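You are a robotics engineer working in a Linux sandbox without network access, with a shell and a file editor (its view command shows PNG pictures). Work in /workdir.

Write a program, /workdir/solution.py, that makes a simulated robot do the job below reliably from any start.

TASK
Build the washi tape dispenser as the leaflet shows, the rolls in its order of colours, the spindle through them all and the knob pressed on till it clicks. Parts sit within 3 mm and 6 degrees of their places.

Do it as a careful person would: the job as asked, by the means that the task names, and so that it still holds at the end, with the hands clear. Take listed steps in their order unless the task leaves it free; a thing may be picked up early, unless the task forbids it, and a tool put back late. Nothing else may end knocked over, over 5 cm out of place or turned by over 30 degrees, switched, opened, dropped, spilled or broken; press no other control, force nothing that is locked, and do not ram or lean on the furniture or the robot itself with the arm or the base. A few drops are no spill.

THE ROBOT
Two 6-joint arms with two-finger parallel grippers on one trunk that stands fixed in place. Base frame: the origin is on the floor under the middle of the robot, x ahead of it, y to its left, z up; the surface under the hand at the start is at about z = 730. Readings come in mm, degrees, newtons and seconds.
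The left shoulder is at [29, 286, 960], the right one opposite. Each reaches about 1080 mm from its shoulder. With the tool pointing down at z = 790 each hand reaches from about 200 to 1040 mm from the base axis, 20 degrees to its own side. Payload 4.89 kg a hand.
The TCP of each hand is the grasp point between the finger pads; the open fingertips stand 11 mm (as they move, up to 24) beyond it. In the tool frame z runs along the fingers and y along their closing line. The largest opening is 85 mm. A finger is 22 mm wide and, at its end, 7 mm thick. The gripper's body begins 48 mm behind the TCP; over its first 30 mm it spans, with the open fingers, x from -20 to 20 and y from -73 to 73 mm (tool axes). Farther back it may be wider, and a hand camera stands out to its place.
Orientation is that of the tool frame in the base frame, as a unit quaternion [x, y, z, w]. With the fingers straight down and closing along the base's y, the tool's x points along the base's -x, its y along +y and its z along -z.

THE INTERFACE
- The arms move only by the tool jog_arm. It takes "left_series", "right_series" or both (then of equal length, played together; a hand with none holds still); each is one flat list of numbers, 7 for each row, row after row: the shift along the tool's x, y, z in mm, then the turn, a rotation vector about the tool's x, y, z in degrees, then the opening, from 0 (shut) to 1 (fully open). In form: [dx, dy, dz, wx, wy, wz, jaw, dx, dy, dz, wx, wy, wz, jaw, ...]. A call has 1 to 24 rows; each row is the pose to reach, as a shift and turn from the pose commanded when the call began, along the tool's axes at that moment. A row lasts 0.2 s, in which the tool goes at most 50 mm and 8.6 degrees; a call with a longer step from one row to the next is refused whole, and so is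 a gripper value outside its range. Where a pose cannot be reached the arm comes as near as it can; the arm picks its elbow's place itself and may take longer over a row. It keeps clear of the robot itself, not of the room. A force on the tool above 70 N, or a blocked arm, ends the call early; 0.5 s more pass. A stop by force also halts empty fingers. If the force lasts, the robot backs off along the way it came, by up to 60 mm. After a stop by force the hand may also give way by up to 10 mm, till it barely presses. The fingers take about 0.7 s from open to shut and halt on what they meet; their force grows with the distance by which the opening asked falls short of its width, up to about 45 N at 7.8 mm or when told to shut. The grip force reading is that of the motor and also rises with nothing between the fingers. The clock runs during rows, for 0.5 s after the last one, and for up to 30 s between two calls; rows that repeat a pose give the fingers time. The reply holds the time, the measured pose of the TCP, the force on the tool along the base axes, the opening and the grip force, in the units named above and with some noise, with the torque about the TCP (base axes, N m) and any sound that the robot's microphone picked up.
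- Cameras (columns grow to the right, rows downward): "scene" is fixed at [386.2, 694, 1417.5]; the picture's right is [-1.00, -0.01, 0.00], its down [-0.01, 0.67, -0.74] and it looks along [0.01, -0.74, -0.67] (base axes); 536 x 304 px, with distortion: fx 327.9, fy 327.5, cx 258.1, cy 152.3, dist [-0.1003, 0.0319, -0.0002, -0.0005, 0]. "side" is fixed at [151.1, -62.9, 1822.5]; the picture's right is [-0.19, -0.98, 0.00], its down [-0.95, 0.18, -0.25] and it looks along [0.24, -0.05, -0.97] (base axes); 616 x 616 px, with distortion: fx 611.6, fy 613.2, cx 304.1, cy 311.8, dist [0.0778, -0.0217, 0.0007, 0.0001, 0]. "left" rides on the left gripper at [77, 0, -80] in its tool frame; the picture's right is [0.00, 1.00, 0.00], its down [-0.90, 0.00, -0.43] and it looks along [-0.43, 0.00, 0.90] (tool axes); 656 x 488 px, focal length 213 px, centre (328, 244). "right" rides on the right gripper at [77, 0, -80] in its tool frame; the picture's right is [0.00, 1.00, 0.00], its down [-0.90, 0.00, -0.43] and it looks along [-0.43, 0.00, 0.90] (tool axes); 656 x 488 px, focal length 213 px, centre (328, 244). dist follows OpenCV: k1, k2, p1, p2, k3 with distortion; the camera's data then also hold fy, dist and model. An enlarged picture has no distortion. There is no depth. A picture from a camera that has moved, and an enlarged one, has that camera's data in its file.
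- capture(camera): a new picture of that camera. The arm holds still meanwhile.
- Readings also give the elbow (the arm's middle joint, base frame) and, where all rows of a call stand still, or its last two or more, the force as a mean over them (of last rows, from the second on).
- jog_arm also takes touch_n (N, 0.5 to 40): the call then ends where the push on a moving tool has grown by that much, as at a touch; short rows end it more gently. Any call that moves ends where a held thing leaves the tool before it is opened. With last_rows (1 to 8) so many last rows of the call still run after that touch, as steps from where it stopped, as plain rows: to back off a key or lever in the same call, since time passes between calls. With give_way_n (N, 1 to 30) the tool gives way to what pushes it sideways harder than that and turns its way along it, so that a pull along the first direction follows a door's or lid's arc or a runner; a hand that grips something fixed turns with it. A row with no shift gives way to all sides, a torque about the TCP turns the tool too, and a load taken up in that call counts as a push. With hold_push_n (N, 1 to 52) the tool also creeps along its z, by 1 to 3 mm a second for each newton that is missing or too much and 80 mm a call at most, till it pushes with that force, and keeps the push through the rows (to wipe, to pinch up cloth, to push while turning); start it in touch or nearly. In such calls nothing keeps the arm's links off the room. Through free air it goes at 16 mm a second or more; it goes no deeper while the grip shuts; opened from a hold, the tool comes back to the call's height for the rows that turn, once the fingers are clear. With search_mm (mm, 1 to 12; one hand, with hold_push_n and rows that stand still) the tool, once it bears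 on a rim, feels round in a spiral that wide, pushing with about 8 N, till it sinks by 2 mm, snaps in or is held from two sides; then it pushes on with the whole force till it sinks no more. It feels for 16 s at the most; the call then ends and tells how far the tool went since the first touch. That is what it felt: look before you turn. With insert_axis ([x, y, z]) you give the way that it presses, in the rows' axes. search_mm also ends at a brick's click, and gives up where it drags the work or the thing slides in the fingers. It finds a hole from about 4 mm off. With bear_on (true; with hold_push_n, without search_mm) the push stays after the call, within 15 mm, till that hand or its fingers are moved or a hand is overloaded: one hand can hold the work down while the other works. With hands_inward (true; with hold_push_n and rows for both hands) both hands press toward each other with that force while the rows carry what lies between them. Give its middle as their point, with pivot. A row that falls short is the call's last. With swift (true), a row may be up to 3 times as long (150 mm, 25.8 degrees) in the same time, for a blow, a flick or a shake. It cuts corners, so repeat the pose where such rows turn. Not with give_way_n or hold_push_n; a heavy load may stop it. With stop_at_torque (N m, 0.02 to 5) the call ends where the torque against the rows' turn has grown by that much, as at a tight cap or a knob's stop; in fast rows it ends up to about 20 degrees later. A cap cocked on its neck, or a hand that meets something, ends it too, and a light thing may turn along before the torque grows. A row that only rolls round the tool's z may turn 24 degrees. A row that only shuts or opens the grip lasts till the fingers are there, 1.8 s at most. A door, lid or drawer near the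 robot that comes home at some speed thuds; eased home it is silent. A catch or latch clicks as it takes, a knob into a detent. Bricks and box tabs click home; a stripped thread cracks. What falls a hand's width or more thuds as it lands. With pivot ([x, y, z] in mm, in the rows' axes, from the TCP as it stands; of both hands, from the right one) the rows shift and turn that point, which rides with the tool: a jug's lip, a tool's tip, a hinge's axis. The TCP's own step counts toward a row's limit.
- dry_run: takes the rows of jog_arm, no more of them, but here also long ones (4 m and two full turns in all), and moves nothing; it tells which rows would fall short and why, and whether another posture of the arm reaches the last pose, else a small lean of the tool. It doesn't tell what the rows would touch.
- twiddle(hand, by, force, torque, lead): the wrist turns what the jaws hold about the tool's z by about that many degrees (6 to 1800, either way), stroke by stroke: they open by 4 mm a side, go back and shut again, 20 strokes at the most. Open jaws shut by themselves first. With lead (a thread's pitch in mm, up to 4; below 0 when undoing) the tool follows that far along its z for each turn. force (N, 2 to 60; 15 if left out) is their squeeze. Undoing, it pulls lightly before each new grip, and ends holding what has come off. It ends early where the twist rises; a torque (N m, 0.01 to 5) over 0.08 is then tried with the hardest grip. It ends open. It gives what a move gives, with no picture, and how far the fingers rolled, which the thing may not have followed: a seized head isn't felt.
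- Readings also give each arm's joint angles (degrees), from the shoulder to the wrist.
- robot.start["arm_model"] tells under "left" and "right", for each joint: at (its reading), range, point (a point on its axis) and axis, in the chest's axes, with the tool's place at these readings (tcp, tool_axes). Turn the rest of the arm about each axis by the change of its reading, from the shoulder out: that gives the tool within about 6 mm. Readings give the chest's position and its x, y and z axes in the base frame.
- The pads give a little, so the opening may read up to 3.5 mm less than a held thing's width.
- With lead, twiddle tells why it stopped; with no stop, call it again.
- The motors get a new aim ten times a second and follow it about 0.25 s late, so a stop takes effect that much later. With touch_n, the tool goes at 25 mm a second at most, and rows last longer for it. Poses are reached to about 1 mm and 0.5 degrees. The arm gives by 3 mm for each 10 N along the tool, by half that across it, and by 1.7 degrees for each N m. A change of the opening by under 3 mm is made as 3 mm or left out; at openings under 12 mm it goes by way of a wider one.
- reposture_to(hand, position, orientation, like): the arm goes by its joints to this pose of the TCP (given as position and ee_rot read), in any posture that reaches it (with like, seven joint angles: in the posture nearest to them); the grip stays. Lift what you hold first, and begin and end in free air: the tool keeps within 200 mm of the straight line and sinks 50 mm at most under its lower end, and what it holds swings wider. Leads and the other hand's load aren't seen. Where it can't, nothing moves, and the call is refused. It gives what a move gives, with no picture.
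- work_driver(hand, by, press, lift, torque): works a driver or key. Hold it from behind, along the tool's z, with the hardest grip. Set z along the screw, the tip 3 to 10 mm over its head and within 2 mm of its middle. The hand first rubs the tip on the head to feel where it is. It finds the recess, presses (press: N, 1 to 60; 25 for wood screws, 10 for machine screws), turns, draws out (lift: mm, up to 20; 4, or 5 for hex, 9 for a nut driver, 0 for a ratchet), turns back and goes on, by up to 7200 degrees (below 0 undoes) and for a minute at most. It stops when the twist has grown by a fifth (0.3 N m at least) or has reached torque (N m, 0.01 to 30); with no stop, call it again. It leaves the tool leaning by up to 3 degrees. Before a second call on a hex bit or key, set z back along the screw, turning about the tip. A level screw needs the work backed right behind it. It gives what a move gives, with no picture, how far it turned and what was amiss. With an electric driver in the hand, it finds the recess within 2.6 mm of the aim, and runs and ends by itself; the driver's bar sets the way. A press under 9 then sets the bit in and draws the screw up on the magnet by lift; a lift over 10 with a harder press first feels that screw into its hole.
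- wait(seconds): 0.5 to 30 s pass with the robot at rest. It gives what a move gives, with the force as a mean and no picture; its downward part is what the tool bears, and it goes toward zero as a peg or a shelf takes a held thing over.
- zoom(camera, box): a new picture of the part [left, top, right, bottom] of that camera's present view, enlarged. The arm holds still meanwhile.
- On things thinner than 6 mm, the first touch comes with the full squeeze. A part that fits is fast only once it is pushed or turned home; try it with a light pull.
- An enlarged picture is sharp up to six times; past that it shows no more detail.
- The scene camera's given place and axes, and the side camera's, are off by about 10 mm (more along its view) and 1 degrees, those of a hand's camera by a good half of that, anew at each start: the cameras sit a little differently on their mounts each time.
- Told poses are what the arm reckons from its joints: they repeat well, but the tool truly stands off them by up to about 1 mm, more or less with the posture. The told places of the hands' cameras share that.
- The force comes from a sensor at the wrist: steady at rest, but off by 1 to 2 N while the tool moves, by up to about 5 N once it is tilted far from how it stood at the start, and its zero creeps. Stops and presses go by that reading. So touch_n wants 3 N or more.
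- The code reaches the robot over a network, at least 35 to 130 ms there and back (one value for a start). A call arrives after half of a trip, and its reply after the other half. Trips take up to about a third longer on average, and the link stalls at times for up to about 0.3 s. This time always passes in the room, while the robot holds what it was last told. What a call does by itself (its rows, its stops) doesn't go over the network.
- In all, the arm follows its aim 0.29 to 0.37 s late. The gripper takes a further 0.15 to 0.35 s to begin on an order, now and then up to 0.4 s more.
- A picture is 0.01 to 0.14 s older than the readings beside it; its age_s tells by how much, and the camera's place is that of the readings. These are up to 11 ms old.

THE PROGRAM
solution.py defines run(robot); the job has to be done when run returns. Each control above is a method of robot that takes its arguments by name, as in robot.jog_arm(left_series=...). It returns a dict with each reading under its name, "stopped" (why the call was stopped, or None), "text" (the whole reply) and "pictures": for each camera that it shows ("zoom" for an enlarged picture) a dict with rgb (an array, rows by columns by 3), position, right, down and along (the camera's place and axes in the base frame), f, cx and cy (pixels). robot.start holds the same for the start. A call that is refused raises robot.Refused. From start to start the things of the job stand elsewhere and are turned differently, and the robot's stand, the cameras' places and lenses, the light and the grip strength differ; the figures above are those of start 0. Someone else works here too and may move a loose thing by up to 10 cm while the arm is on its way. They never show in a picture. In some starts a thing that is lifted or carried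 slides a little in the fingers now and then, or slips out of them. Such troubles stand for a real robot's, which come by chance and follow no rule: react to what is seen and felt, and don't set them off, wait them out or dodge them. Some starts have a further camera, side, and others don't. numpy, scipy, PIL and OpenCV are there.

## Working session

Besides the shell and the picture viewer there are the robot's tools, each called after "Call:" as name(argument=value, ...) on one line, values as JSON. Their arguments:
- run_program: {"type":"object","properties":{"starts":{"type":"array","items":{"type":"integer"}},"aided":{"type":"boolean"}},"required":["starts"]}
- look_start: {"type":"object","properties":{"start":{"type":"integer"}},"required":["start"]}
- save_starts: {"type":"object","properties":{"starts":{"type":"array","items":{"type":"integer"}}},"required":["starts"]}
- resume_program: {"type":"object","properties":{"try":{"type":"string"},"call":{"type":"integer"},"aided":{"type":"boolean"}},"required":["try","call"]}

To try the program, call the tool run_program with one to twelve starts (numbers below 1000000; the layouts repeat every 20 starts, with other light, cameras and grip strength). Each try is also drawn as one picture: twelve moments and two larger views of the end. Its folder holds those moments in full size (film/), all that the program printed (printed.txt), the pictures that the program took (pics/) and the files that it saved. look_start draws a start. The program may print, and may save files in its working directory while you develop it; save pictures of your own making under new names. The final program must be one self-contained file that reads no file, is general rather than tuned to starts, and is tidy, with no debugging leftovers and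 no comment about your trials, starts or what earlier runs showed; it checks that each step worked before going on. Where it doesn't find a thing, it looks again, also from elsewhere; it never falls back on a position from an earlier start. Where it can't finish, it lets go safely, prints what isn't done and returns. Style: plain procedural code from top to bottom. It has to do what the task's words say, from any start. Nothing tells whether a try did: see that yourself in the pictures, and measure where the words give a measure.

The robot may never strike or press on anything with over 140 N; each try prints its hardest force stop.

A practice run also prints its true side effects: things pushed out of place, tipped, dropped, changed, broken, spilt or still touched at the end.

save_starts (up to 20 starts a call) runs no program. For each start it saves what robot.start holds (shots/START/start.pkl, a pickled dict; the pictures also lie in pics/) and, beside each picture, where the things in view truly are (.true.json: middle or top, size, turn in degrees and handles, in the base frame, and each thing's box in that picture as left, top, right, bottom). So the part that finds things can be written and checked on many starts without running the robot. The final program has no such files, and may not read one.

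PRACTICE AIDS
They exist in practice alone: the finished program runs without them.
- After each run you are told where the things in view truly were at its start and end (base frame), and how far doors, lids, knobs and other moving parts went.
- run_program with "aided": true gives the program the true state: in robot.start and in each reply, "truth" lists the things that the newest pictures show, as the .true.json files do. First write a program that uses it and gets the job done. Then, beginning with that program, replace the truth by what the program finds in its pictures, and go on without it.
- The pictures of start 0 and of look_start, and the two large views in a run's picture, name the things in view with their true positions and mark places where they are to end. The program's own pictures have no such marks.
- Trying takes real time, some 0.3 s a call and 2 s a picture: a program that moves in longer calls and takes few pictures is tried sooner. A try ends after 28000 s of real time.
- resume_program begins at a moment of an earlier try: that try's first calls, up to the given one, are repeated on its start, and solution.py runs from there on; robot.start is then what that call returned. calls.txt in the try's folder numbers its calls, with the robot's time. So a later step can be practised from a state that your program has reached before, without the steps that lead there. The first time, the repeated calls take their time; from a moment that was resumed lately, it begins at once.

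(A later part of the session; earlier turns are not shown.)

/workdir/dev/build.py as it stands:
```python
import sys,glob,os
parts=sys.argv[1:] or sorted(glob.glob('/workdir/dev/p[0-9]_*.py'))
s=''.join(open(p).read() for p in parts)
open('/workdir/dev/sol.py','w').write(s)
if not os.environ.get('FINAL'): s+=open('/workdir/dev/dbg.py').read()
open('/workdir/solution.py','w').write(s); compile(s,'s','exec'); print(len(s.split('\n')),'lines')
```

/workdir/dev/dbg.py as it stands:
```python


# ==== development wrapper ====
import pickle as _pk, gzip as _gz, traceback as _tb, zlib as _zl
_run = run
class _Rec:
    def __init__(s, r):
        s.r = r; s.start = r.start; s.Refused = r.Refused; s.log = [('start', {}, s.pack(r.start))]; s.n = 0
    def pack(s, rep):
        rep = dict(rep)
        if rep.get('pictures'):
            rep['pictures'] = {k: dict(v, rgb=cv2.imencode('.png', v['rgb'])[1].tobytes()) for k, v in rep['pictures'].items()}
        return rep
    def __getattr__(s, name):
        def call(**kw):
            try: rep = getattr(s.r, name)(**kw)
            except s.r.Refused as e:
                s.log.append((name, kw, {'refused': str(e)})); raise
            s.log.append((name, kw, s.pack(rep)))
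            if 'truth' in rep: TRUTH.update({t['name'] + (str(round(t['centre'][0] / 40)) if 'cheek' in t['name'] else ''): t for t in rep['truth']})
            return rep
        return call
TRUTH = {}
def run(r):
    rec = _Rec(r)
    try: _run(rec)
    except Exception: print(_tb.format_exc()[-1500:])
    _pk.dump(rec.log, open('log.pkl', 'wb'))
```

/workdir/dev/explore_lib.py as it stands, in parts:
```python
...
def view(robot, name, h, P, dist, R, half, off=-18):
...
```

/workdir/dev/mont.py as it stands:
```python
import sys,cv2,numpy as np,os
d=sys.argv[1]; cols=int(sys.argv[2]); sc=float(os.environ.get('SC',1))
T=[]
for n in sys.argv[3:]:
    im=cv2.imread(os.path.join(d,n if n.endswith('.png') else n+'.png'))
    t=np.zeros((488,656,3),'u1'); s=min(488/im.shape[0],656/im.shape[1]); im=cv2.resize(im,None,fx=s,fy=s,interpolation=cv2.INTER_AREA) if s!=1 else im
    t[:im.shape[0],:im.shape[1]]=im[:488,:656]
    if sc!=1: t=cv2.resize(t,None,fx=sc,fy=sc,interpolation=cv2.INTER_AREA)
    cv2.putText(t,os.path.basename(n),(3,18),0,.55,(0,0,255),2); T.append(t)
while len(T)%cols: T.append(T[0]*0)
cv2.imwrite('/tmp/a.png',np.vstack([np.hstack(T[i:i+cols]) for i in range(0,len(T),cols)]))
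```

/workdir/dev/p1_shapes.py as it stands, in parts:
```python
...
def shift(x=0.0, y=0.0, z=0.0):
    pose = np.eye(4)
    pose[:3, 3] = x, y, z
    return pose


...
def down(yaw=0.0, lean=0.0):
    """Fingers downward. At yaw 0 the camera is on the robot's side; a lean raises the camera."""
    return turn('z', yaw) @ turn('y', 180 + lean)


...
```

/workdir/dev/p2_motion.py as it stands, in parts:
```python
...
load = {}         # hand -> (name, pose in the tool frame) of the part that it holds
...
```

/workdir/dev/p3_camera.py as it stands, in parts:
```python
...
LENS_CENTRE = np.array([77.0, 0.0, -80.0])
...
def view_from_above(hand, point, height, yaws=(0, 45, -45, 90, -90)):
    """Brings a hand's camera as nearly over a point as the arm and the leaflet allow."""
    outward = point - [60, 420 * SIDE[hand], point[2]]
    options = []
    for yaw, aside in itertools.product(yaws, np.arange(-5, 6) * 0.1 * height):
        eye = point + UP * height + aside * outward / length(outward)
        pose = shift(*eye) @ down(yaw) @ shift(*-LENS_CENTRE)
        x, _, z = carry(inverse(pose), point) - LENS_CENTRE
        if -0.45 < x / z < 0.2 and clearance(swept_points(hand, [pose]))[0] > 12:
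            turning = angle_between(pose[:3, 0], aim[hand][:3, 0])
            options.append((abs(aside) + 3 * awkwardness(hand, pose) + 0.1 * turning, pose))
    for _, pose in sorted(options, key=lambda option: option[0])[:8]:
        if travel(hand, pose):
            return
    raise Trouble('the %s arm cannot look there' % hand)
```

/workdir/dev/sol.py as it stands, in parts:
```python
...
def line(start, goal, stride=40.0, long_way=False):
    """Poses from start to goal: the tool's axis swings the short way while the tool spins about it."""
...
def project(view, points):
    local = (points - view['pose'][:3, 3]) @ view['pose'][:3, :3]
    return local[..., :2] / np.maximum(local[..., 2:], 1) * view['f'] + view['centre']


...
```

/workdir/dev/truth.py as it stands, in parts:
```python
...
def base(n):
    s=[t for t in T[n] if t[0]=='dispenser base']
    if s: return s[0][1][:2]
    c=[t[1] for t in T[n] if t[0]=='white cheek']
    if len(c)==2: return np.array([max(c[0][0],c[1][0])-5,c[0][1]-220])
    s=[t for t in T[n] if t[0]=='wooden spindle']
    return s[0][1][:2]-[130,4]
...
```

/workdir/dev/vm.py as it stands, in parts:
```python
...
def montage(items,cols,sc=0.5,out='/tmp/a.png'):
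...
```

View /tmp/a.png

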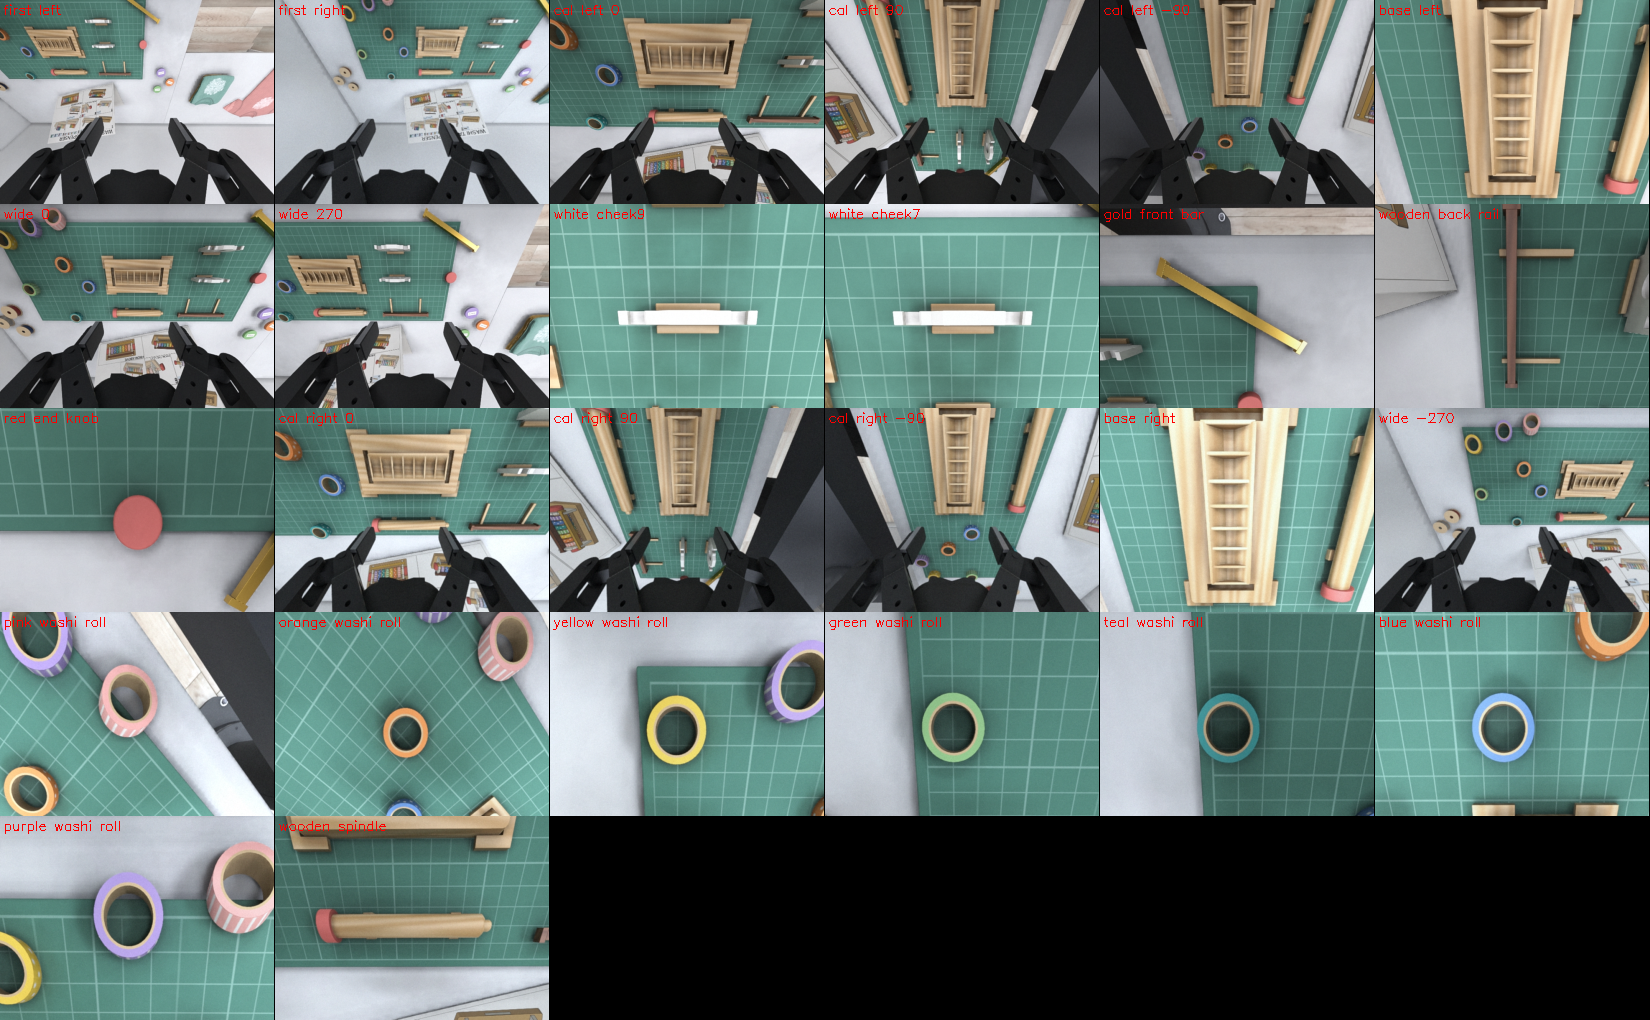

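```bash
cd /workdir && python3 - <<'E'
s=open('dev/p3_camera.py').read()
s=s.replace("""        pose = shift(*eye) @ down(yaw) @ shift(*-LENS_CENTRE)
""","""        pose = shift(*eye) @ down(yaw) @ shift(0.15 * height) @ shift(*-LENS_CENTRE)
""").replace("if -0.45 < x / z < 0.2 and","if -0.5 < x / z < 0.2 and")
open('dev/p3_camera.py','w').write(s)
E
python3 dev/build.py dev/p1* dev/p2* dev/p3* dev/x_survey.py
```

```text
522 lines
```

Call:
run_program(starts=[1,2,3,5,7,8,13,16,18], aided=true)

```text
start 1: the program ran to its end; ended at 11 s after 8 calls; force stops 0; side effects: none; picture: runs/011_start1/film.png
truly, at the start (base frame, mm): white cheek middle [820.0, 250.0, 766.0], turned 0.0 degrees; white cheek middle [740.0, 250.0, 766.0], turned 0.0 degrees; pink washi roll middle [710.0, 56.0, 745.0], turned 5.0 degrees; orange washi roll middle [666.0, -325.0, 743.0], turned 116.0 degrees; yellow washi roll middle [870.0, -363.0, 745.0], turned 102.0 degrees; green washi roll middle [726.0, -19.0, 745.0], turned 15.0 degrees; teal washi roll middle [763.0, -121.0, 745.0], turned 131.0 degrees; blue washi roll middle [668.0, -134.0, 744.0], turned -9.0 degrees; purple washi roll middle [893.0, -288.0, 745.0], turned -7.0 degrees; wooden spindle middle [945.0, 34.0, 756.0], turned -86.0 degrees; gold front bar middle [938.0, 229.0, 751.0], turned 125.0 degrees; wooden back rail middle [773.0, 417.0, 744.0], turned -98.0 degrees; red end knob middle [681.0, 126.0, 746.0], turned 161.0 degrees
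truly, at the end (base frame, mm): white cheek middle [820.0, 250.0, 766.0], turned 0.0 degrees; white cheek middle [740.0, 250.0, 766.0], turned 0.0 degrees; pink washi roll middle [710.0, 56.0, 745.0], turned 5.0 degrees; orange washi roll middle [666.0, -325.0, 743.0], turned 116.0 degrees; yellow washi roll middle [870.0, -363.0, 745.0], turned 102.0 degrees; green washi roll middle [726.0, -19.0, 745.0], turned 15.0 degrees; teal washi roll middle [763.0, -121.0, 745.0], turned 131.0 degrees; blue washi roll middle [668.0, -134.0, 744.0], turned -9.0 degrees; purple washi roll middle [893.0, -288.0, 745.0], turned -7.0 degrees; wooden spindle middle [945.0, 34.0, 756.0], turned -86.0 degrees; gold front bar middle [938.0, 229.0, 751.0], turned 125.0 degrees; wooden back rail middle [773.0, 417.0, 744.0], turned -98.0 degrees; red end knob middle [681.0, 126.0, 746.0], turned 161.0 degrees
Traceback (most recent call last):
  File "solution.py", line 519, in run
    try: _run(rec)
         ~~~~^^^^^
  File "solution.py", line 471, in run
    park('right')
    ~~~~^^^^^^^^^
  File "solution.py", line 396, in park
    go(hand, rest)
    ~~^^^^^^^^^^^^
  File "solution.py", line 389, in go
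    if not travel(hand, goal, then):
           ~~~~~~^^^^^^^^^^^^^^^^^^
  File "solution.py", line 383, in travel
    raise Trouble('the %s arm was stopped on its way' % hand)
<run_path>.Trouble: the right arm was stopped on its way

start 2: the program ran to its end; ended at 10 s after 8 calls; force stops 0; side effects: none; picture: runs/011_start2/film.png
truly, at the start (base frame, mm): white cheek middle [520.0, 250.0, 766.0], turned 0.0 degrees; white cheek middle [440.0, 250.0, 766.0], turned 0.0 degrees; pink washi roll middle [404.0, -18.0, 745.0], turned 49.0 degrees; orange washi roll middle [626.0, -362.0, 745.0], turned -39.0 degrees; yellow washi roll middle [541.0, -180.0, 745.0], turned -130.0 degrees; green washi roll middle [537.0, -115.0, 745.0], turned 2.0 degrees; teal washi roll middle [572.0, -286.0, 745.0], turned -99.0 degrees; blue washi roll middle [662.0, -104.0, 745.0], turned 2.0 degrees; purple washi roll middle [364.0, -160.0, 743.0], turned -151.0 degrees; wooden spindle middle [645.0, 34.0, 756.0], turned -88.0 degrees; gold front bar middle [544.0, 443.0, 739.0], turned 177.0 degrees; wooden back rail middle [669.0, 368.0, 748.0], turned -96.0 degrees; red end knob middle [395.0, 354.0, 746.0], turned 23.0 degrees; red ribbon reel middle [650.0, -470.0, 739.0], turned -90.0 degrees; dispenser base middle [515.0, 30.0, 752.0], turned -90.0 degrees; green project board middle [535.0, 30.0, 738.0], turned -90.0 degrees
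truly, at the end (base frame, mm): white cheek middle [520.0, 250.0, 766.0], turned 0.0 degrees; white cheek middle [440.0, 250.0, 766.0], turned 0.0 degrees; pink washi roll middle [404.0, -18.0, 745.0], turned 49.0 degrees; orange washi roll middle [626.0, -362.0, 745.0], turned -39.0 degrees; yellow washi roll middle [541.0, -180.0, 745.0], turned -130.0 degrees; green washi roll middle [537.0, -115.0, 745.0], turned 2.0 degrees; teal washi roll middle [572.0, -286.0, 745.0], turned -99.0 degrees; blue washi roll middle [662.0, -104.0, 745.0], turned 2.0 degrees; purple washi roll middle [364.0, -160.0, 743.0], turned -151.0 degrees; wooden spindle middle [645.0, 34.0, 756.0], turned -88.0 degrees; gold front bar middle [544.0, 443.0, 739.0], turned 177.0 degrees; wooden back rail middle [669.0, 368.0, 748.0], turned -96.0 degrees; red end knob middle [395.0, 354.0, 746.0], turned 23.0 degrees
Traceback (most recent call last):
  File "solution.py", line 519, in run
    try: _run(rec)
         ~~~~^^^^^
  File "solution.py", line 471, in run
    park('right')
    ~~~~^^^^^^^^^
  File "solution.py", line 396, in park
    go(hand, rest)
    ~~^^^^^^^^^^^^
  File "solution.py", line 389, in go
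    if not travel(hand, goal, then):
           ~~~~~~^^^^^^^^^^^^^^^^^^
  File "solution.py", line 383, in travel
    raise Trouble('the %s arm was stopped on its way' % hand)
<run_path>.Trouble: the right arm was stopped on its way

start 3: the program ran to its end; ended at 98 s after 84 calls; force stops 0; side effects: none; picture: runs/011_start3/film.png
truly, at the start (base frame, mm): white cheek middle [370.0, 50.0, 766.0], turned 0.0 degrees; white cheek middle [290.0, 50.0, 766.0], turned 0.0 degrees; pink washi roll middle [232.0, -513.0, 745.0], turned -144.0 degrees; orange washi roll middle [229.0, -31.0, 745.0], turned 47.0 degrees; yellow washi roll middle [522.0, -324.0, 745.0], turned 173.0 degrees; green washi roll middle [308.0, -358.0, 745.0], turned -166.0 degrees; teal washi roll middle [318.0, -581.0, 743.0], turned -13.0 degrees; blue washi roll middle [425.0, -496.0, 745.0], turned 99.0 degrees; purple washi roll middle [255.0, -228.0, 745.0], turned -125.0 degrees; wooden spindle middle [495.0, -166.0, 756.0], turned -87.0 degrees; gold front bar middle [343.0, 224.0, 744.0], turned -19.0 degrees; wooden back rail middle [517.0, 161.0, 744.0], turned 110.0 degrees; red end knob middle [241.0, -109.0, 746.0], turned 92.0 degrees; red ribbon reel middle [500.0, -670.0, 739.0], turned -90.0 degrees; blue ribbon reel middle [595.0, -665.0, 739.0], turned -90.0 degrees; white ribbon reel middle [552.0, -732.0, 739.0], turned -90.0 degrees
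truly, at the end (base frame, mm): white cheek middle [370.0, 50.0, 766.0], turned 0.0 degrees; white cheek middle [290.0, 50.0, 766.0], turned 0.0 degrees; pink washi roll middle [232.0, -513.0, 745.0], turned -144.0 degrees; orange washi roll middle [229.0, -31.0, 745.0], turned 47.0 degrees; yellow washi roll middle [522.0, -324.0, 745.0], turned 173.0 degrees; green washi roll middle [308.0, -358.0, 745.0], turned -166.0 degrees; teal washi roll middle [318.0, -581.0, 743.0], turned -13.0 degrees; blue washi roll middle [425.0, -496.0, 745.0], turned 99.0 degrees; purple washi roll middle [255.0, -228.0, 745.0], turned -125.0 degrees; wooden spindle middle [495.0, -166.0, 756.0], turned -87.0 degrees; gold front bar middle [343.0, 224.0, 744.0], turned -19.0 degrees; wooden back rail middle [517.0, 161.0, 744.0], turned 110.0 degrees; red end knob middle [241.0, -109.0, 746.0], turned 92.0 degrees; shut orange tin middle [558.0, 392.0, 740.0], turned -110.0 degrees; shut purple tin middle [500.0, 330.0, 740.0], turned -78.0 degrees; red ribbon reel middle [500.0, -670.0, 739.0], turned -90.0 degrees
26 97.8

start 5: the program ran to its end; ended at 10 s after 8 calls; force stops 0; side effects: none; picture: runs/011_start5/film.png
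truly, at the start (base frame, mm): white cheek middle [420.0, 250.0, 766.0], turned 0.0 degrees; white cheek middle [340.0, 250.0, 766.0], turned 0.0 degrees; pink washi roll middle [557.0, -110.0, 745.0], turned -179.0 degrees; orange washi roll middle [450.0, -223.0, 745.0], turned -78.0 degrees; yellow washi roll middle [282.0, -378.0, 743.0], turned 11.0 degrees; green washi roll middle [489.0, -326.0, 745.0], turned 109.0 degrees; teal washi roll middle [418.0, -111.0, 745.0], turned -72.0 degrees; blue washi roll middle [569.0, -312.0, 745.0], turned 178.0 degrees; purple washi roll middle [330.0, -277.0, 745.0], turned -8.0 degrees; wooden spindle middle [545.0, 34.0, 756.0], turned -86.0 degrees; gold front bar middle [522.0, 355.0, 744.0], turned 168.0 degrees; wooden back rail middle [359.0, 422.0, 744.0], turned -5.0 degrees; red end knob middle [311.0, 122.0, 746.0], turned 180.0 degrees; dispenser leaflet middle [753.0, 11.0, 863.0], turned -98.0 degrees; shut green tin middle [657.0, 525.0, 740.0], turned -85.0 degrees; shut purple tin middle [550.0, 530.0, 740.0], turned -78.0 degrees
truly, at the end (base frame, mm): white cheek middle [420.0, 250.0, 766.0], turned 0.0 degrees; white cheek middle [340.0, 250.0, 766.0], turned 0.0 degrees; pink washi roll middle [557.0, -110.0, 745.0], turned -179.0 degrees; orange washi roll middle [450.0, -223.0, 745.0], turned -78.0 degrees; yellow washi roll middle [282.0, -378.0, 743.0], turned 11.0 degrees; green washi roll middle [489.0, -326.0, 745.0], turned 109.0 degrees; teal washi roll middle [418.0, -111.0, 745.0], turned -72.0 degrees; blue washi roll middle [569.0, -312.0, 745.0], turned 178.0 degrees; purple washi roll middle [330.0, -277.0, 745.0], turned -8.0 degrees; wooden spindle middle [545.0, 34.0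, 756.0], turned -86.0 degrees; gold front bar middle [522.0, 355.0, 744.0], turned 168.0 degrees; wooden back rail middle [359.0, 422.0, 744.0], turned -5.0 degrees; red end knob middle [311.0, 122.0, 746.0], turned 180.0 degrees; red ribbon reel middle [550.0, -470.0, 739.0], turned -90.0 degrees
Traceback (most recent call last):
  File "solution.py", line 519, in run
    try: _run(rec)
         ~~~~^^^^^
  File "solution.py", line 471, in run
    park('right')
    ~~~~^^^^^^^^^
  File "solution.py", line 396, in park
    go(hand, rest)
    ~~^^^^^^^^^^^^
  File "solution.py", line 389, in go
    if not travel(hand, goal, then):
           ~~~~~~^^^^^^^^^^^^^^^^^^
  File "solution.py", line 383, in travel
    raise Trouble('the %s arm was stopped on its way' % hand)
<run_path>.Trouble: the right arm was stopped on its way

start 7: the program ran to its end; ended at 10 s after 8 calls; force stops 0; side effects: none; picture: runs/011_start7/film.png
truly, at the start (base frame, mm): white cheek middle [720.0, 250.0, 766.0], turned 0.0 degrees; white cheek middle [640.0, 250.0, 766.0], turned 0.0 degrees; pink washi roll middle [803.0, -170.0, 745.0], turned -112.0 degrees; orange washi roll middle [717.0, -351.0, 745.0], turned 3.0 degrees; yellow washi roll middle [573.0, -361.0, 743.0], turned -46.0 degrees; green washi roll middle [901.0, -236.0, 744.0], turned -71.0 degrees; teal washi roll middle [606.0, -280.0, 745.0], turned -111.0 degrees; blue washi roll middle [832.0, -320.0, 745.0], turned -168.0 degrees; purple washi roll middle [609.0, -181.0, 745.0], turned 88.0 degrees; wooden spindle middle [845.0, 34.0, 756.0], turned -82.0 degrees; gold front bar middle [603.0, 265.0, 744.0], turned -87.0 degrees; wooden back rail middle [888.0, 360.0, 746.0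], turned 33.0 degrees; red end knob middle [588.0, 388.0, 746.0], turned -70.0 degrees; dispenser base middle [715.0, 30.0, 752.0], turned -90.0 degrees; green project board middle [735.0, 30.0, 738.0], turned -90.0 degrees
truly, at the end (base frame, mm): white cheek middle [720.0, 250.0, 766.0], turned 0.0 degrees; white cheek middle [640.0, 250.0, 766.0], turned 0.0 degrees; pink washi roll middle [803.0, -170.0, 745.0], turned -112.0 degrees; orange washi roll middle [717.0, -351.0, 745.0], turned 3.0 degrees; yellow washi roll middle [573.0, -361.0, 743.0], turned -46.0 degrees; green washi roll middle [901.0, -236.0, 744.0], turned -71.0 degrees; teal washi roll middle [606.0, -280.0, 745.0], turned -111.0 degrees; blue washi roll middle [832.0, -320.0, 745.0], turned -168.0 degrees; purple washi roll middle [609.0, -181.0, 745.0], turned 88.0 degrees; wooden spindle middle [845.0, 34.0, 756.0], turned -82.0 degrees; gold front bar middle [603.0, 265.0, 744.0], turned -87.0 degrees; wooden back rail middle [888.0, 360.0, 746.0], turned 33.0 degrees; red end knob middle [588.0, 388.0, 746.0], turned -70.0 degrees
Traceback (most recent call last):
  File "solution.py", line 519, in run
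    try: _run(rec)
         ~~~~^^^^^
  File "solution.py", line 471, in run
    park('right')
    ~~~~^^^^^^^^^
  File "solution.py", line 396, in park
    go(hand, rest)
    ~~^^^^^^^^^^^^
  File "solution.py", line 389, in go
    if not travel(hand, goal, then):
           ~~~~~~^^^^^^^^^^^^^^^^^^
  File "solution.py", line 383, in travel
    raise Trouble('the %s arm was stopped on its way' % hand)
<run_path>.Trouble: the right arm was stopped on its way

start 8: the program ran to its end; ended at 93 s after 83 calls; force stops 0; side effects: none; picture: runs/011_start8/film.png
truly, at the start (base frame, mm): white cheek middle [370.0, 50.0, 766.0], turned 0.0 degrees; white cheek middle [290.0, 50.0, 766.0], turned 0.0 degrees; pink washi roll middle [300.0, -306.0, 745.0], turned 98.0 degrees; orange washi roll middle [476.0, -546.0, 745.0], turned -131.0 degrees; yellow washi roll middle [314.0, -568.0, 745.0], turned -80.0 degrees; green washi roll middle [462.0, -372.0, 745.0], turned -179.0 degrees; teal washi roll middle [388.0, -512.0, 745.0], turned -146.0 degrees; blue washi roll middle [383.0, -359.0, 745.0], turned -114.0 degrees; purple washi roll middle [211.0, -425.0, 742.0], turned 18.0 degrees; wooden spindle middle [495.0, -166.0, 756.0], turned -88.0 degrees; gold front bar middle [455.0, 215.0, 744.0], turned 164.0 degrees; wooden back rail middle [505.0, 75.0, 751.0], turned -90.0 degrees; red end knob middle [334.0, 147.0, 746.0], turned 91.0 degrees; dispenser leaflet middle [717.0, -182.0, 863.0], turned -97.0 degrees; red ribbon reel middle [500.0, -670.0, 739.0], turned -90.0 degrees; blue ribbon reel middle [595.0, -665.0, 739.0], turned -90.0 degrees
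truly, at the end (base frame, mm): white cheek middle [370.0, 50.0, 766.0], turned 0.0 degrees; white cheek middle [290.0, 50.0, 766.0], turned 0.0 degrees; pink washi roll middle [300.0, -306.0, 745.0], turned 98.0 degrees; orange washi roll middle [476.0, -546.0, 745.0], turned -131.0 degrees; yellow washi roll middle [314.0, -568.0, 745.0], turned -80.0 degrees; green washi roll middle [462.0, -372.0, 745.0], turned -179.0 degrees; teal washi roll middle [388.0, -512.0, 745.0], turned -146.0 degrees; blue washi roll middle [383.0, -359.0, 745.0], turned -114.0 degrees; purple washi roll middle [211.0, -425.0, 742.0], turned 18.0 degrees; wooden spindle middle [495.0, -166.0, 756.0], turned -88.0 degrees; gold front bar middle [455.0, 215.0, 744.0], turned 164.0 degrees; wooden back rail middle [505.0, 75.0, 751.0], turned -90.0 degrees; red end knob middle [334.0, 147.0, 746.0], turned 91.0 degrees; shut orange tin middle [558.0, 392.0, 740.0], turned -110.0 degrees; shut purple tin middle [500.0, 330.0, 740.0], turned -78.0 degrees; red ribbon reel middle [500.0, -670.0, 739.0], turned -90.0 degrees
26 93.0

start 13: the program ran to its end; ended at 95 s after 93 calls; force stops 0; side effects: none; picture: runs/011_start13/film.png
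truly, at the start (base frame, mm): white cheek middle [720.0, 150.0, 766.0], turned 0.0 degrees; white cheek middle [640.0, 150.0, 766.0], turned 0.0 degrees; pink washi roll middle [813.0, -360.0, 745.0], turned 78.0 degrees; orange washi roll middle [733.0, -358.0, 745.0], turned 115.0 degrees; yellow washi roll middle [623.0, -128.0, 745.0], turned 155.0 degrees; green washi roll middle [812.0, -453.0, 745.0], turned -151.0 degrees; teal washi roll middle [657.0, -244.0, 745.0], turned 63.0 degrees; blue washi roll middle [722.0, -426.0, 745.0], turned -1.0 degrees; purple washi roll middle [874.0, -374.0, 745.0], turned -93.0 degrees; wooden spindle middle [845.0, -66.0, 756.0], turned -84.0 degrees; gold front bar middle [805.0, 175.0, 751.0], turned -90.0 degrees; wooden back rail middle [873.0, 243.0, 750.0], turned 63.0 degrees; red end knob middle [635.0, 342.0, 743.0], turned 175.0 degrees; shut purple tin middle [850.0, 430.0, 740.0], turned -78.0 degrees; dispenser base middle [715.0, -70.0, 752.0], turned -90.0 degrees; green project board middle [735.0, -70.0, 738.0], turned -90.0 degrees
truly, at the end (base frame, mm): white cheek middle [720.0, 150.0, 766.0], turned 0.0 degrees; white cheek middle [640.0, 150.0, 766.0], turned 0.0 degrees; pink washi roll middle [813.0, -360.0, 745.0], turned 78.0 degrees; orange washi roll middle [733.0, -358.0, 745.0], turned 115.0 degrees; yellow washi roll middle [623.0, -128.0, 745.0], turned 155.0 degrees; green washi roll middle [812.0, -453.0, 745.0], turned -151.0 degrees; teal washi roll middle [657.0, -244.0, 745.0], turned 63.0 degrees; blue washi roll middle [722.0, -426.0, 745.0], turned -1.0 degrees; purple washi roll middle [874.0, -374.0, 745.0], turned -93.0 degrees; wooden spindle middle [845.0,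 -66.0, 756.0], turned -84.0 degrees; gold front bar middle [805.0, 175.0, 751.0], turned -90.0 degrees; wooden back rail middle [873.0, 243.0, 750.0], turned 63.0 degrees; red end knob middle [635.0, 342.0, 743.0], turned 175.0 degrees
26 95.1

start 16: the program ran to its end; ended at 95 s after 83 calls; force stops 0; side effects: none; picture: runs/011_start16/film.png
truly, at the start (base frame, mm): white cheek middle [420.0, 50.0, 766.0], turned 0.0 degrees; white cheek middle [340.0, 50.0, 766.0], turned 0.0 degrees; pink washi roll middle [589.0, -457.0, 745.0], turned 171.0 degrees; orange washi roll middle [472.0, -330.0, 745.0], turned 111.0 degrees; yellow washi roll middle [547.0, -569.0, 745.0], turned -35.0 degrees; green washi roll middle [539.0, -313.0, 745.0], turned 8.0 degrees; teal washi roll middle [290.0, -118.0, 745.0], turned 27.0 degrees; blue washi roll middle [351.0, -353.0, 745.0], turned 77.0 degrees; purple washi roll middle [284.0, -445.0, 745.0], turned -18.0 degrees; wooden spindle middle [545.0, -166.0, 756.0], turned -86.0 degrees; gold front bar middle [505.0, 75.0, 751.0], turned -90.0 degrees; wooden back rail middle [614.0, 142.0, 738.0], turned 88.0 degrees; red end knob middle [438.0, 158.0, 746.0], turned -115.0 degrees; shut purple tin middle [550.0, 330.0, 740.0], turned -78.0 degrees; shut green tin middle [657.0, 325.0, 740.0], turned -85.0 degrees; dispenser leaflet middle [764.0, -181.0, 863.0], turned -85.0 degrees
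truly, at the end (base frame, mm): white cheek middle [420.0, 50.0, 766.0], turned 0.0 degrees; white cheek middle [340.0, 50.0, 766.0], turned 0.0 degrees; pink washi roll middle [589.0, -457.0, 745.0], turned 171.0 degrees; orange washi roll middle [472.0, -330.0, 745.0], turned 111.0 degrees; yellow washi roll middle [547.0, -569.0, 745.0], turned -35.0 degrees; green washi roll middle [539.0, -313.0, 745.0], turned 8.0 degrees; teal washi roll middle [290.0, -118.0, 745.0], turned 27.0 degrees; blue washi roll middle [351.0, -353.0, 745.0], turned 77.0 degrees; purple washi roll middle [284.0, -445.0, 745.0], turned -18.0 degrees; wooden spindle middle [545.0, -166.0, 756.0], turned -86.0 degrees; gold front bar middle [505.0, 75.0, 751.0], turned -90.0 degrees; wooden back rail middle [614.0, 142.0, 738.0], turned 88.0 degrees; red end knob middle [438.0, 158.0, 746.0], turned -115.0 degrees; shut purple tin middle [550.0, 330.0, 740.0], turned -78.0 degrees; shut orange tin middle [608.0, 392.0, 740.0], turned -110.0 degrees; red ribbon reel middle [550.0, -670.0, 739.0], turned -90.0 degrees
26 94.5

start 18: the program ran to its end; ended at 94 s after 83 calls; force stops 0; side effects: none; picture: runs/011_start18/film.png
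truly, at the start (base frame, mm): white cheek middle [470.0, 100.0, 766.0], turned 0.0 degrees; white cheek middle [390.0, 100.0, 766.0], turned 0.0 degrees; pink washi roll middle [541.0, -274.0, 745.0], turned 142.0 degrees; orange washi roll middle [326.0, -13.0, 745.0], turned 19.0 degrees; yellow washi roll middle [529.0, -493.0, 745.0], turned 23.0 degrees; green washi roll middle [318.0, -392.0, 744.0], turned -128.0 degrees; teal washi roll middle [627.0, -306.0, 745.0], turned 55.0 degrees; blue washi roll middle [459.0, -526.0, 744.0], turned -164.0 degrees; purple washi roll middle [432.0, -337.0, 745.0], turned -156.0 degrees; wooden spindle middle [595.0, -116.0, 756.0], turned -88.0 degrees; gold front bar middle [523.0, 256.0, 744.0], turned -88.0 degrees; wooden back rail middle [638.0, 163.0, 746.0], turned -12.0 degrees; red end knob middle [571.0, 95.0, 746.0], turned -35.0 degrees; dispenser base middle [465.0, -120.0, 752.0], turned -90.0 degrees; green project board middle [485.0, -120.0, 738.0], turned -90.0 degrees; dispenser leaflet middle [810.0, -135.0, 863.0], turned -91.0 degrees
truly, at the end (base frame, mm): white cheek middle [470.0, 100.0, 766.0], turned 0.0 degrees; white cheek middle [390.0, 100.0, 766.0], turned 0.0 degrees; pink washi roll middle [541.0, -274.0, 745.0], turned 142.0 degrees; orange washi roll middle [326.0, -13.0, 745.0], turned 19.0 degrees; yellow washi roll middle [529.0, -493.0, 745.0], turned 23.0 degrees; green washi roll middle [318.0, -392.0, 744.0], turned -128.0 degrees; teal washi roll middle [627.0, -306.0, 745.0], turned 55.0 degrees; blue washi roll middle [459.0, -526.0, 744.0], turned -164.0 degrees; purple washi roll middle [432.0, -337.0, 745.0], turned -156.0 degrees; wooden spindle middle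 [595.0, -116.0, 756.0], turned -88.0 degrees; gold front bar middle [523.0, 256.0, 744.0], turned -88.0 degrees; wooden back rail middle [638.0, 163.0, 746.0], turned -12.0 degrees; red end knob middle [571.0, 95.0, 746.0], turned -35.0 degrees; shut purple tin middle [600.0, 380.0, 740.0], turned -78.0 degrees; red ribbon reel middle [600.0, -620.0, 739.0], turned -90.0 degrees; shut orange tin middle [658.0, 442.0, 740.0], turned -110.0 degrees
26 93.7
```

```bash
cd /workdir; python3 - <<'E'
import pickle
L=pickle.load(open('runs/011_start1/log.pkl','rb'))
for n,kw,r in L[-2:]:
    print(n,[len(v)//7 for v in kw.values()],{k:v for k,v in r.items() if k in('stopped','right_position','right_joint angles')}); print([l for l in r['text'].split('\n') if not l.startswith(('left_','right_','chest'))]); print(list(r))
E
```

```text
dry_run [17] {'stopped': None}
['every row is in reach']
['stopped', 'text', 'every row is in reach', 'truth', 'pictures']
jog_arm [17] {'stopped': 'stopped in row 11 (right hand): the arm was blocked; the commanded pose is now the measured one', 'right_position': [429.4, -457.1, 1155.2], 'right_joint angles': [-27.0, -20.0, 0.0, 104.5, 84.7, 89.8, -27.0]}
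['time: 10.6', "right joints allow a turn about the tool's z of: [200.0, -140.0]", 'the right forearm leant on something, up to 31 N', 'stops so far: 1', 'stopped in row 11 (right hand): the arm was blocked; the commanded pose is now the measured one']
['stopped', 'text', 'time', 'left_position', 'left_ee_rot', 'left_wrist_force', 'left_torque', 'left_width', 'left_finger_force', 'left_joint angles', 'left_elbow', 'right_position', 'right_ee_rot', 'right_wrist_force', 'right_torque', 'right_width', 'right_finger_force', 'right_joint angles', 'right_elbow', "right joints allow a turn about the tool's z of", 'the right forearm leant on something, up to 31 N', 'chest position', 'chest axes', 'stops so far', 'stopped in row 11 (right hand)', 'truth', 'pictures']
```

```bash
cd /workdir && SC=0.62 python3 dev/mont.py . 4 runs/011_start1/pics/000_scene runs/011_start1/pics/007_right runs/011_start1/pics/000_side runs/011_start1/film/$(ls runs/011_start1/film | tail -1) runs/011_start5/pics/000_scene runs/011_start5/pics/007_right runs/011_start5/pics/000_right shots/10/pics/000_right runs/011_start3/pics/000_scene runs/011_start3/pics/007_right runs/011_start13/pics/007_right runs/011_start13/pics/006_left; python3 - <<'E'
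import pickle
for s in (1,2,5,7):
    L=pickle.load(open('/workdir/runs/011_start%d/log.pkl'%s,'rb'))
    r=L[-1][2]; print(s,r['right_position'],r['right_joint angles'],r['right_elbow'],[k for k in r if 'leant' in k])
E
```

```text
1 [429.4, -457.1, 1155.2] [-27.0, -20.0, 0.0, 104.5, 84.7, 89.8, -27.0] [-66.1, -348.1, 1359.0] ['the right forearm leant on something, up to 31 N']
2 [429.1, -456.2, 1155.2] [-26.9, -19.9, 0.0, 104.4, 84.4, 89.8, -27.0] [-65.9, -349.1, 1359.8] ['the right forearm leant on something, up to 40 N']
5 [429.3, -465.9, 1166.0] [-28.6, -19.7, 0.0, 102.8, 83.2, 89.5, -28.7] [-61.9, -345.2, 1360.0] ['the right forearm leant on something, up to 19 N']
7 [429.3, -455.9, 1155.6] [-27.0, -20.0, 0.0, 104.4, 84.5, 89.7, -27.2] [-66.0, -347.9, 1359.0] ['the right forearm leant on something, up to 34 N']
```

View /tmp/a.png

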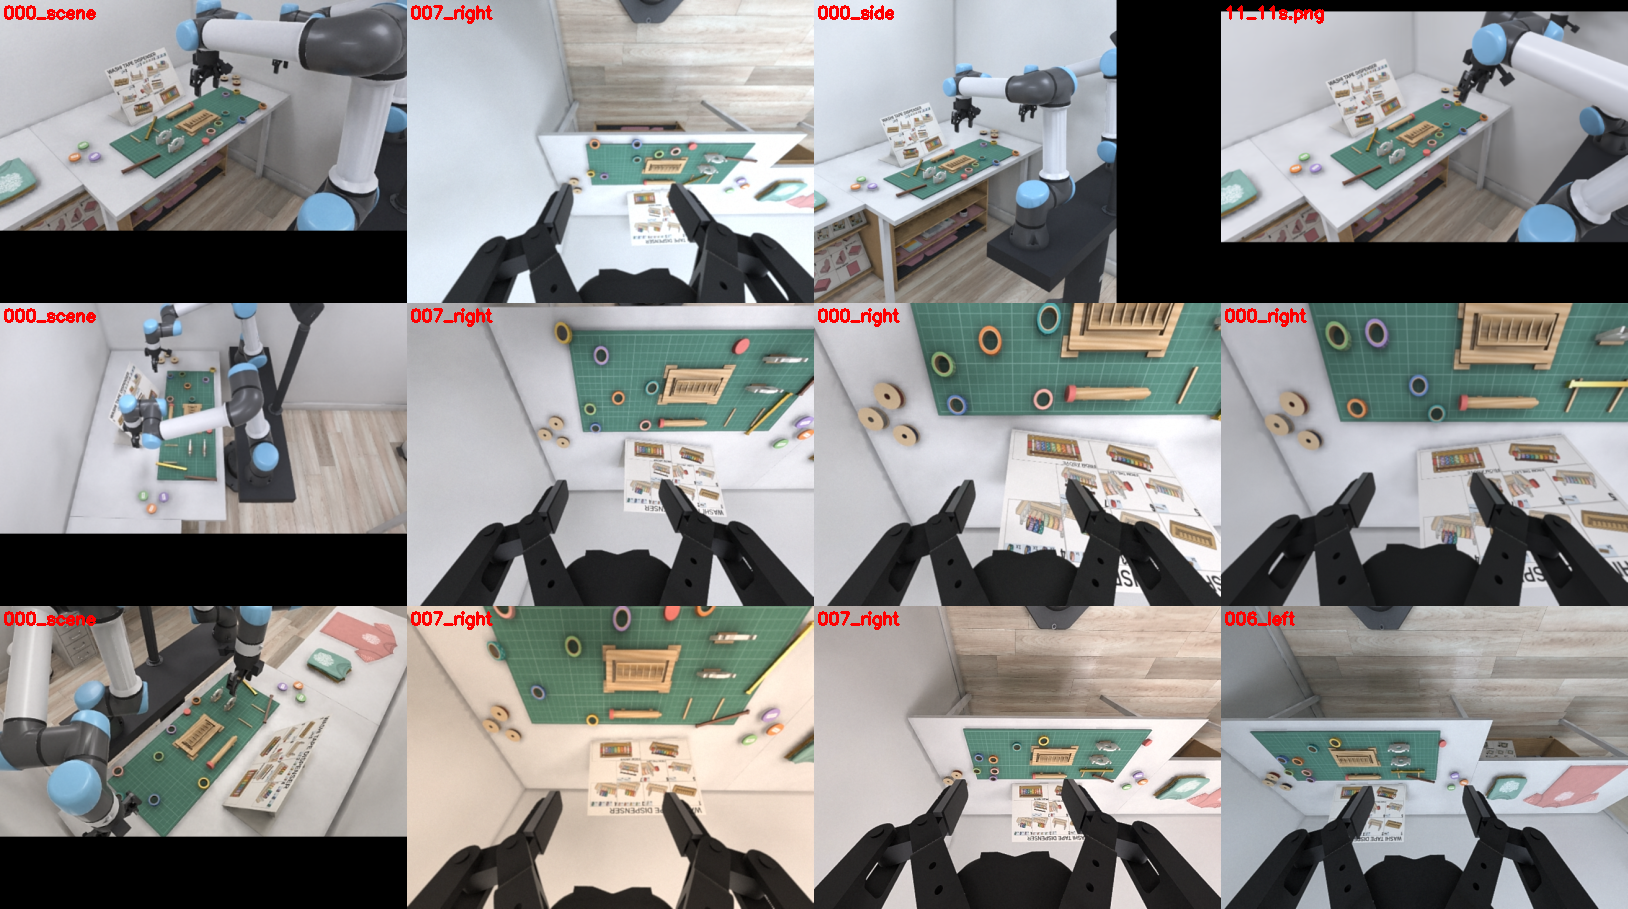

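```bash
cd /workdir && cat > dev/t1.py <<'E'
import sys; sys.path.insert(0,'/workdir/dev')
from sol import *; import pickle, truth; from vm import montage
def rectify(view,x0,x1,y0,y1,z,s):
    X,Y=np.meshgrid(np.arange(x1,x0,-s),np.arange(y1,y0,-s),indexing='ij')
    m=project(view,np.dstack([X,Y,X*0+z])).astype('f4'); return cv2.remap(view['rgb'],m[...,0],m[...,1],cv2.INTER_LINEAR)
it=[]
for s in (3,13):
    V,_=pickle.load(open('runs/011_start%d/views.pkl'%s,'rb')); b=truth.base(s)
    im=rectify(V['first right'],b[0]-300,b[0]+700,b[1]-800,b[1]+300,730,2).copy()
    for y in (-700,-650,-600): cv2.line(im,((300-y)//2,100),((300-y)//2,130),(255,0,0),1); cv2.line(im,((300-y)//2,400),((300-y)//2,430),(255,0,0),1)
    for x in (-200,400,450,500,550): cv2.line(im,(400,(700-x)//2),(430,(700-x)//2),(255,0,0),1)
    it.append((s,im))
montage(it,2,1)
E
python3 dev/t1.py
```

```text
(no output)
```

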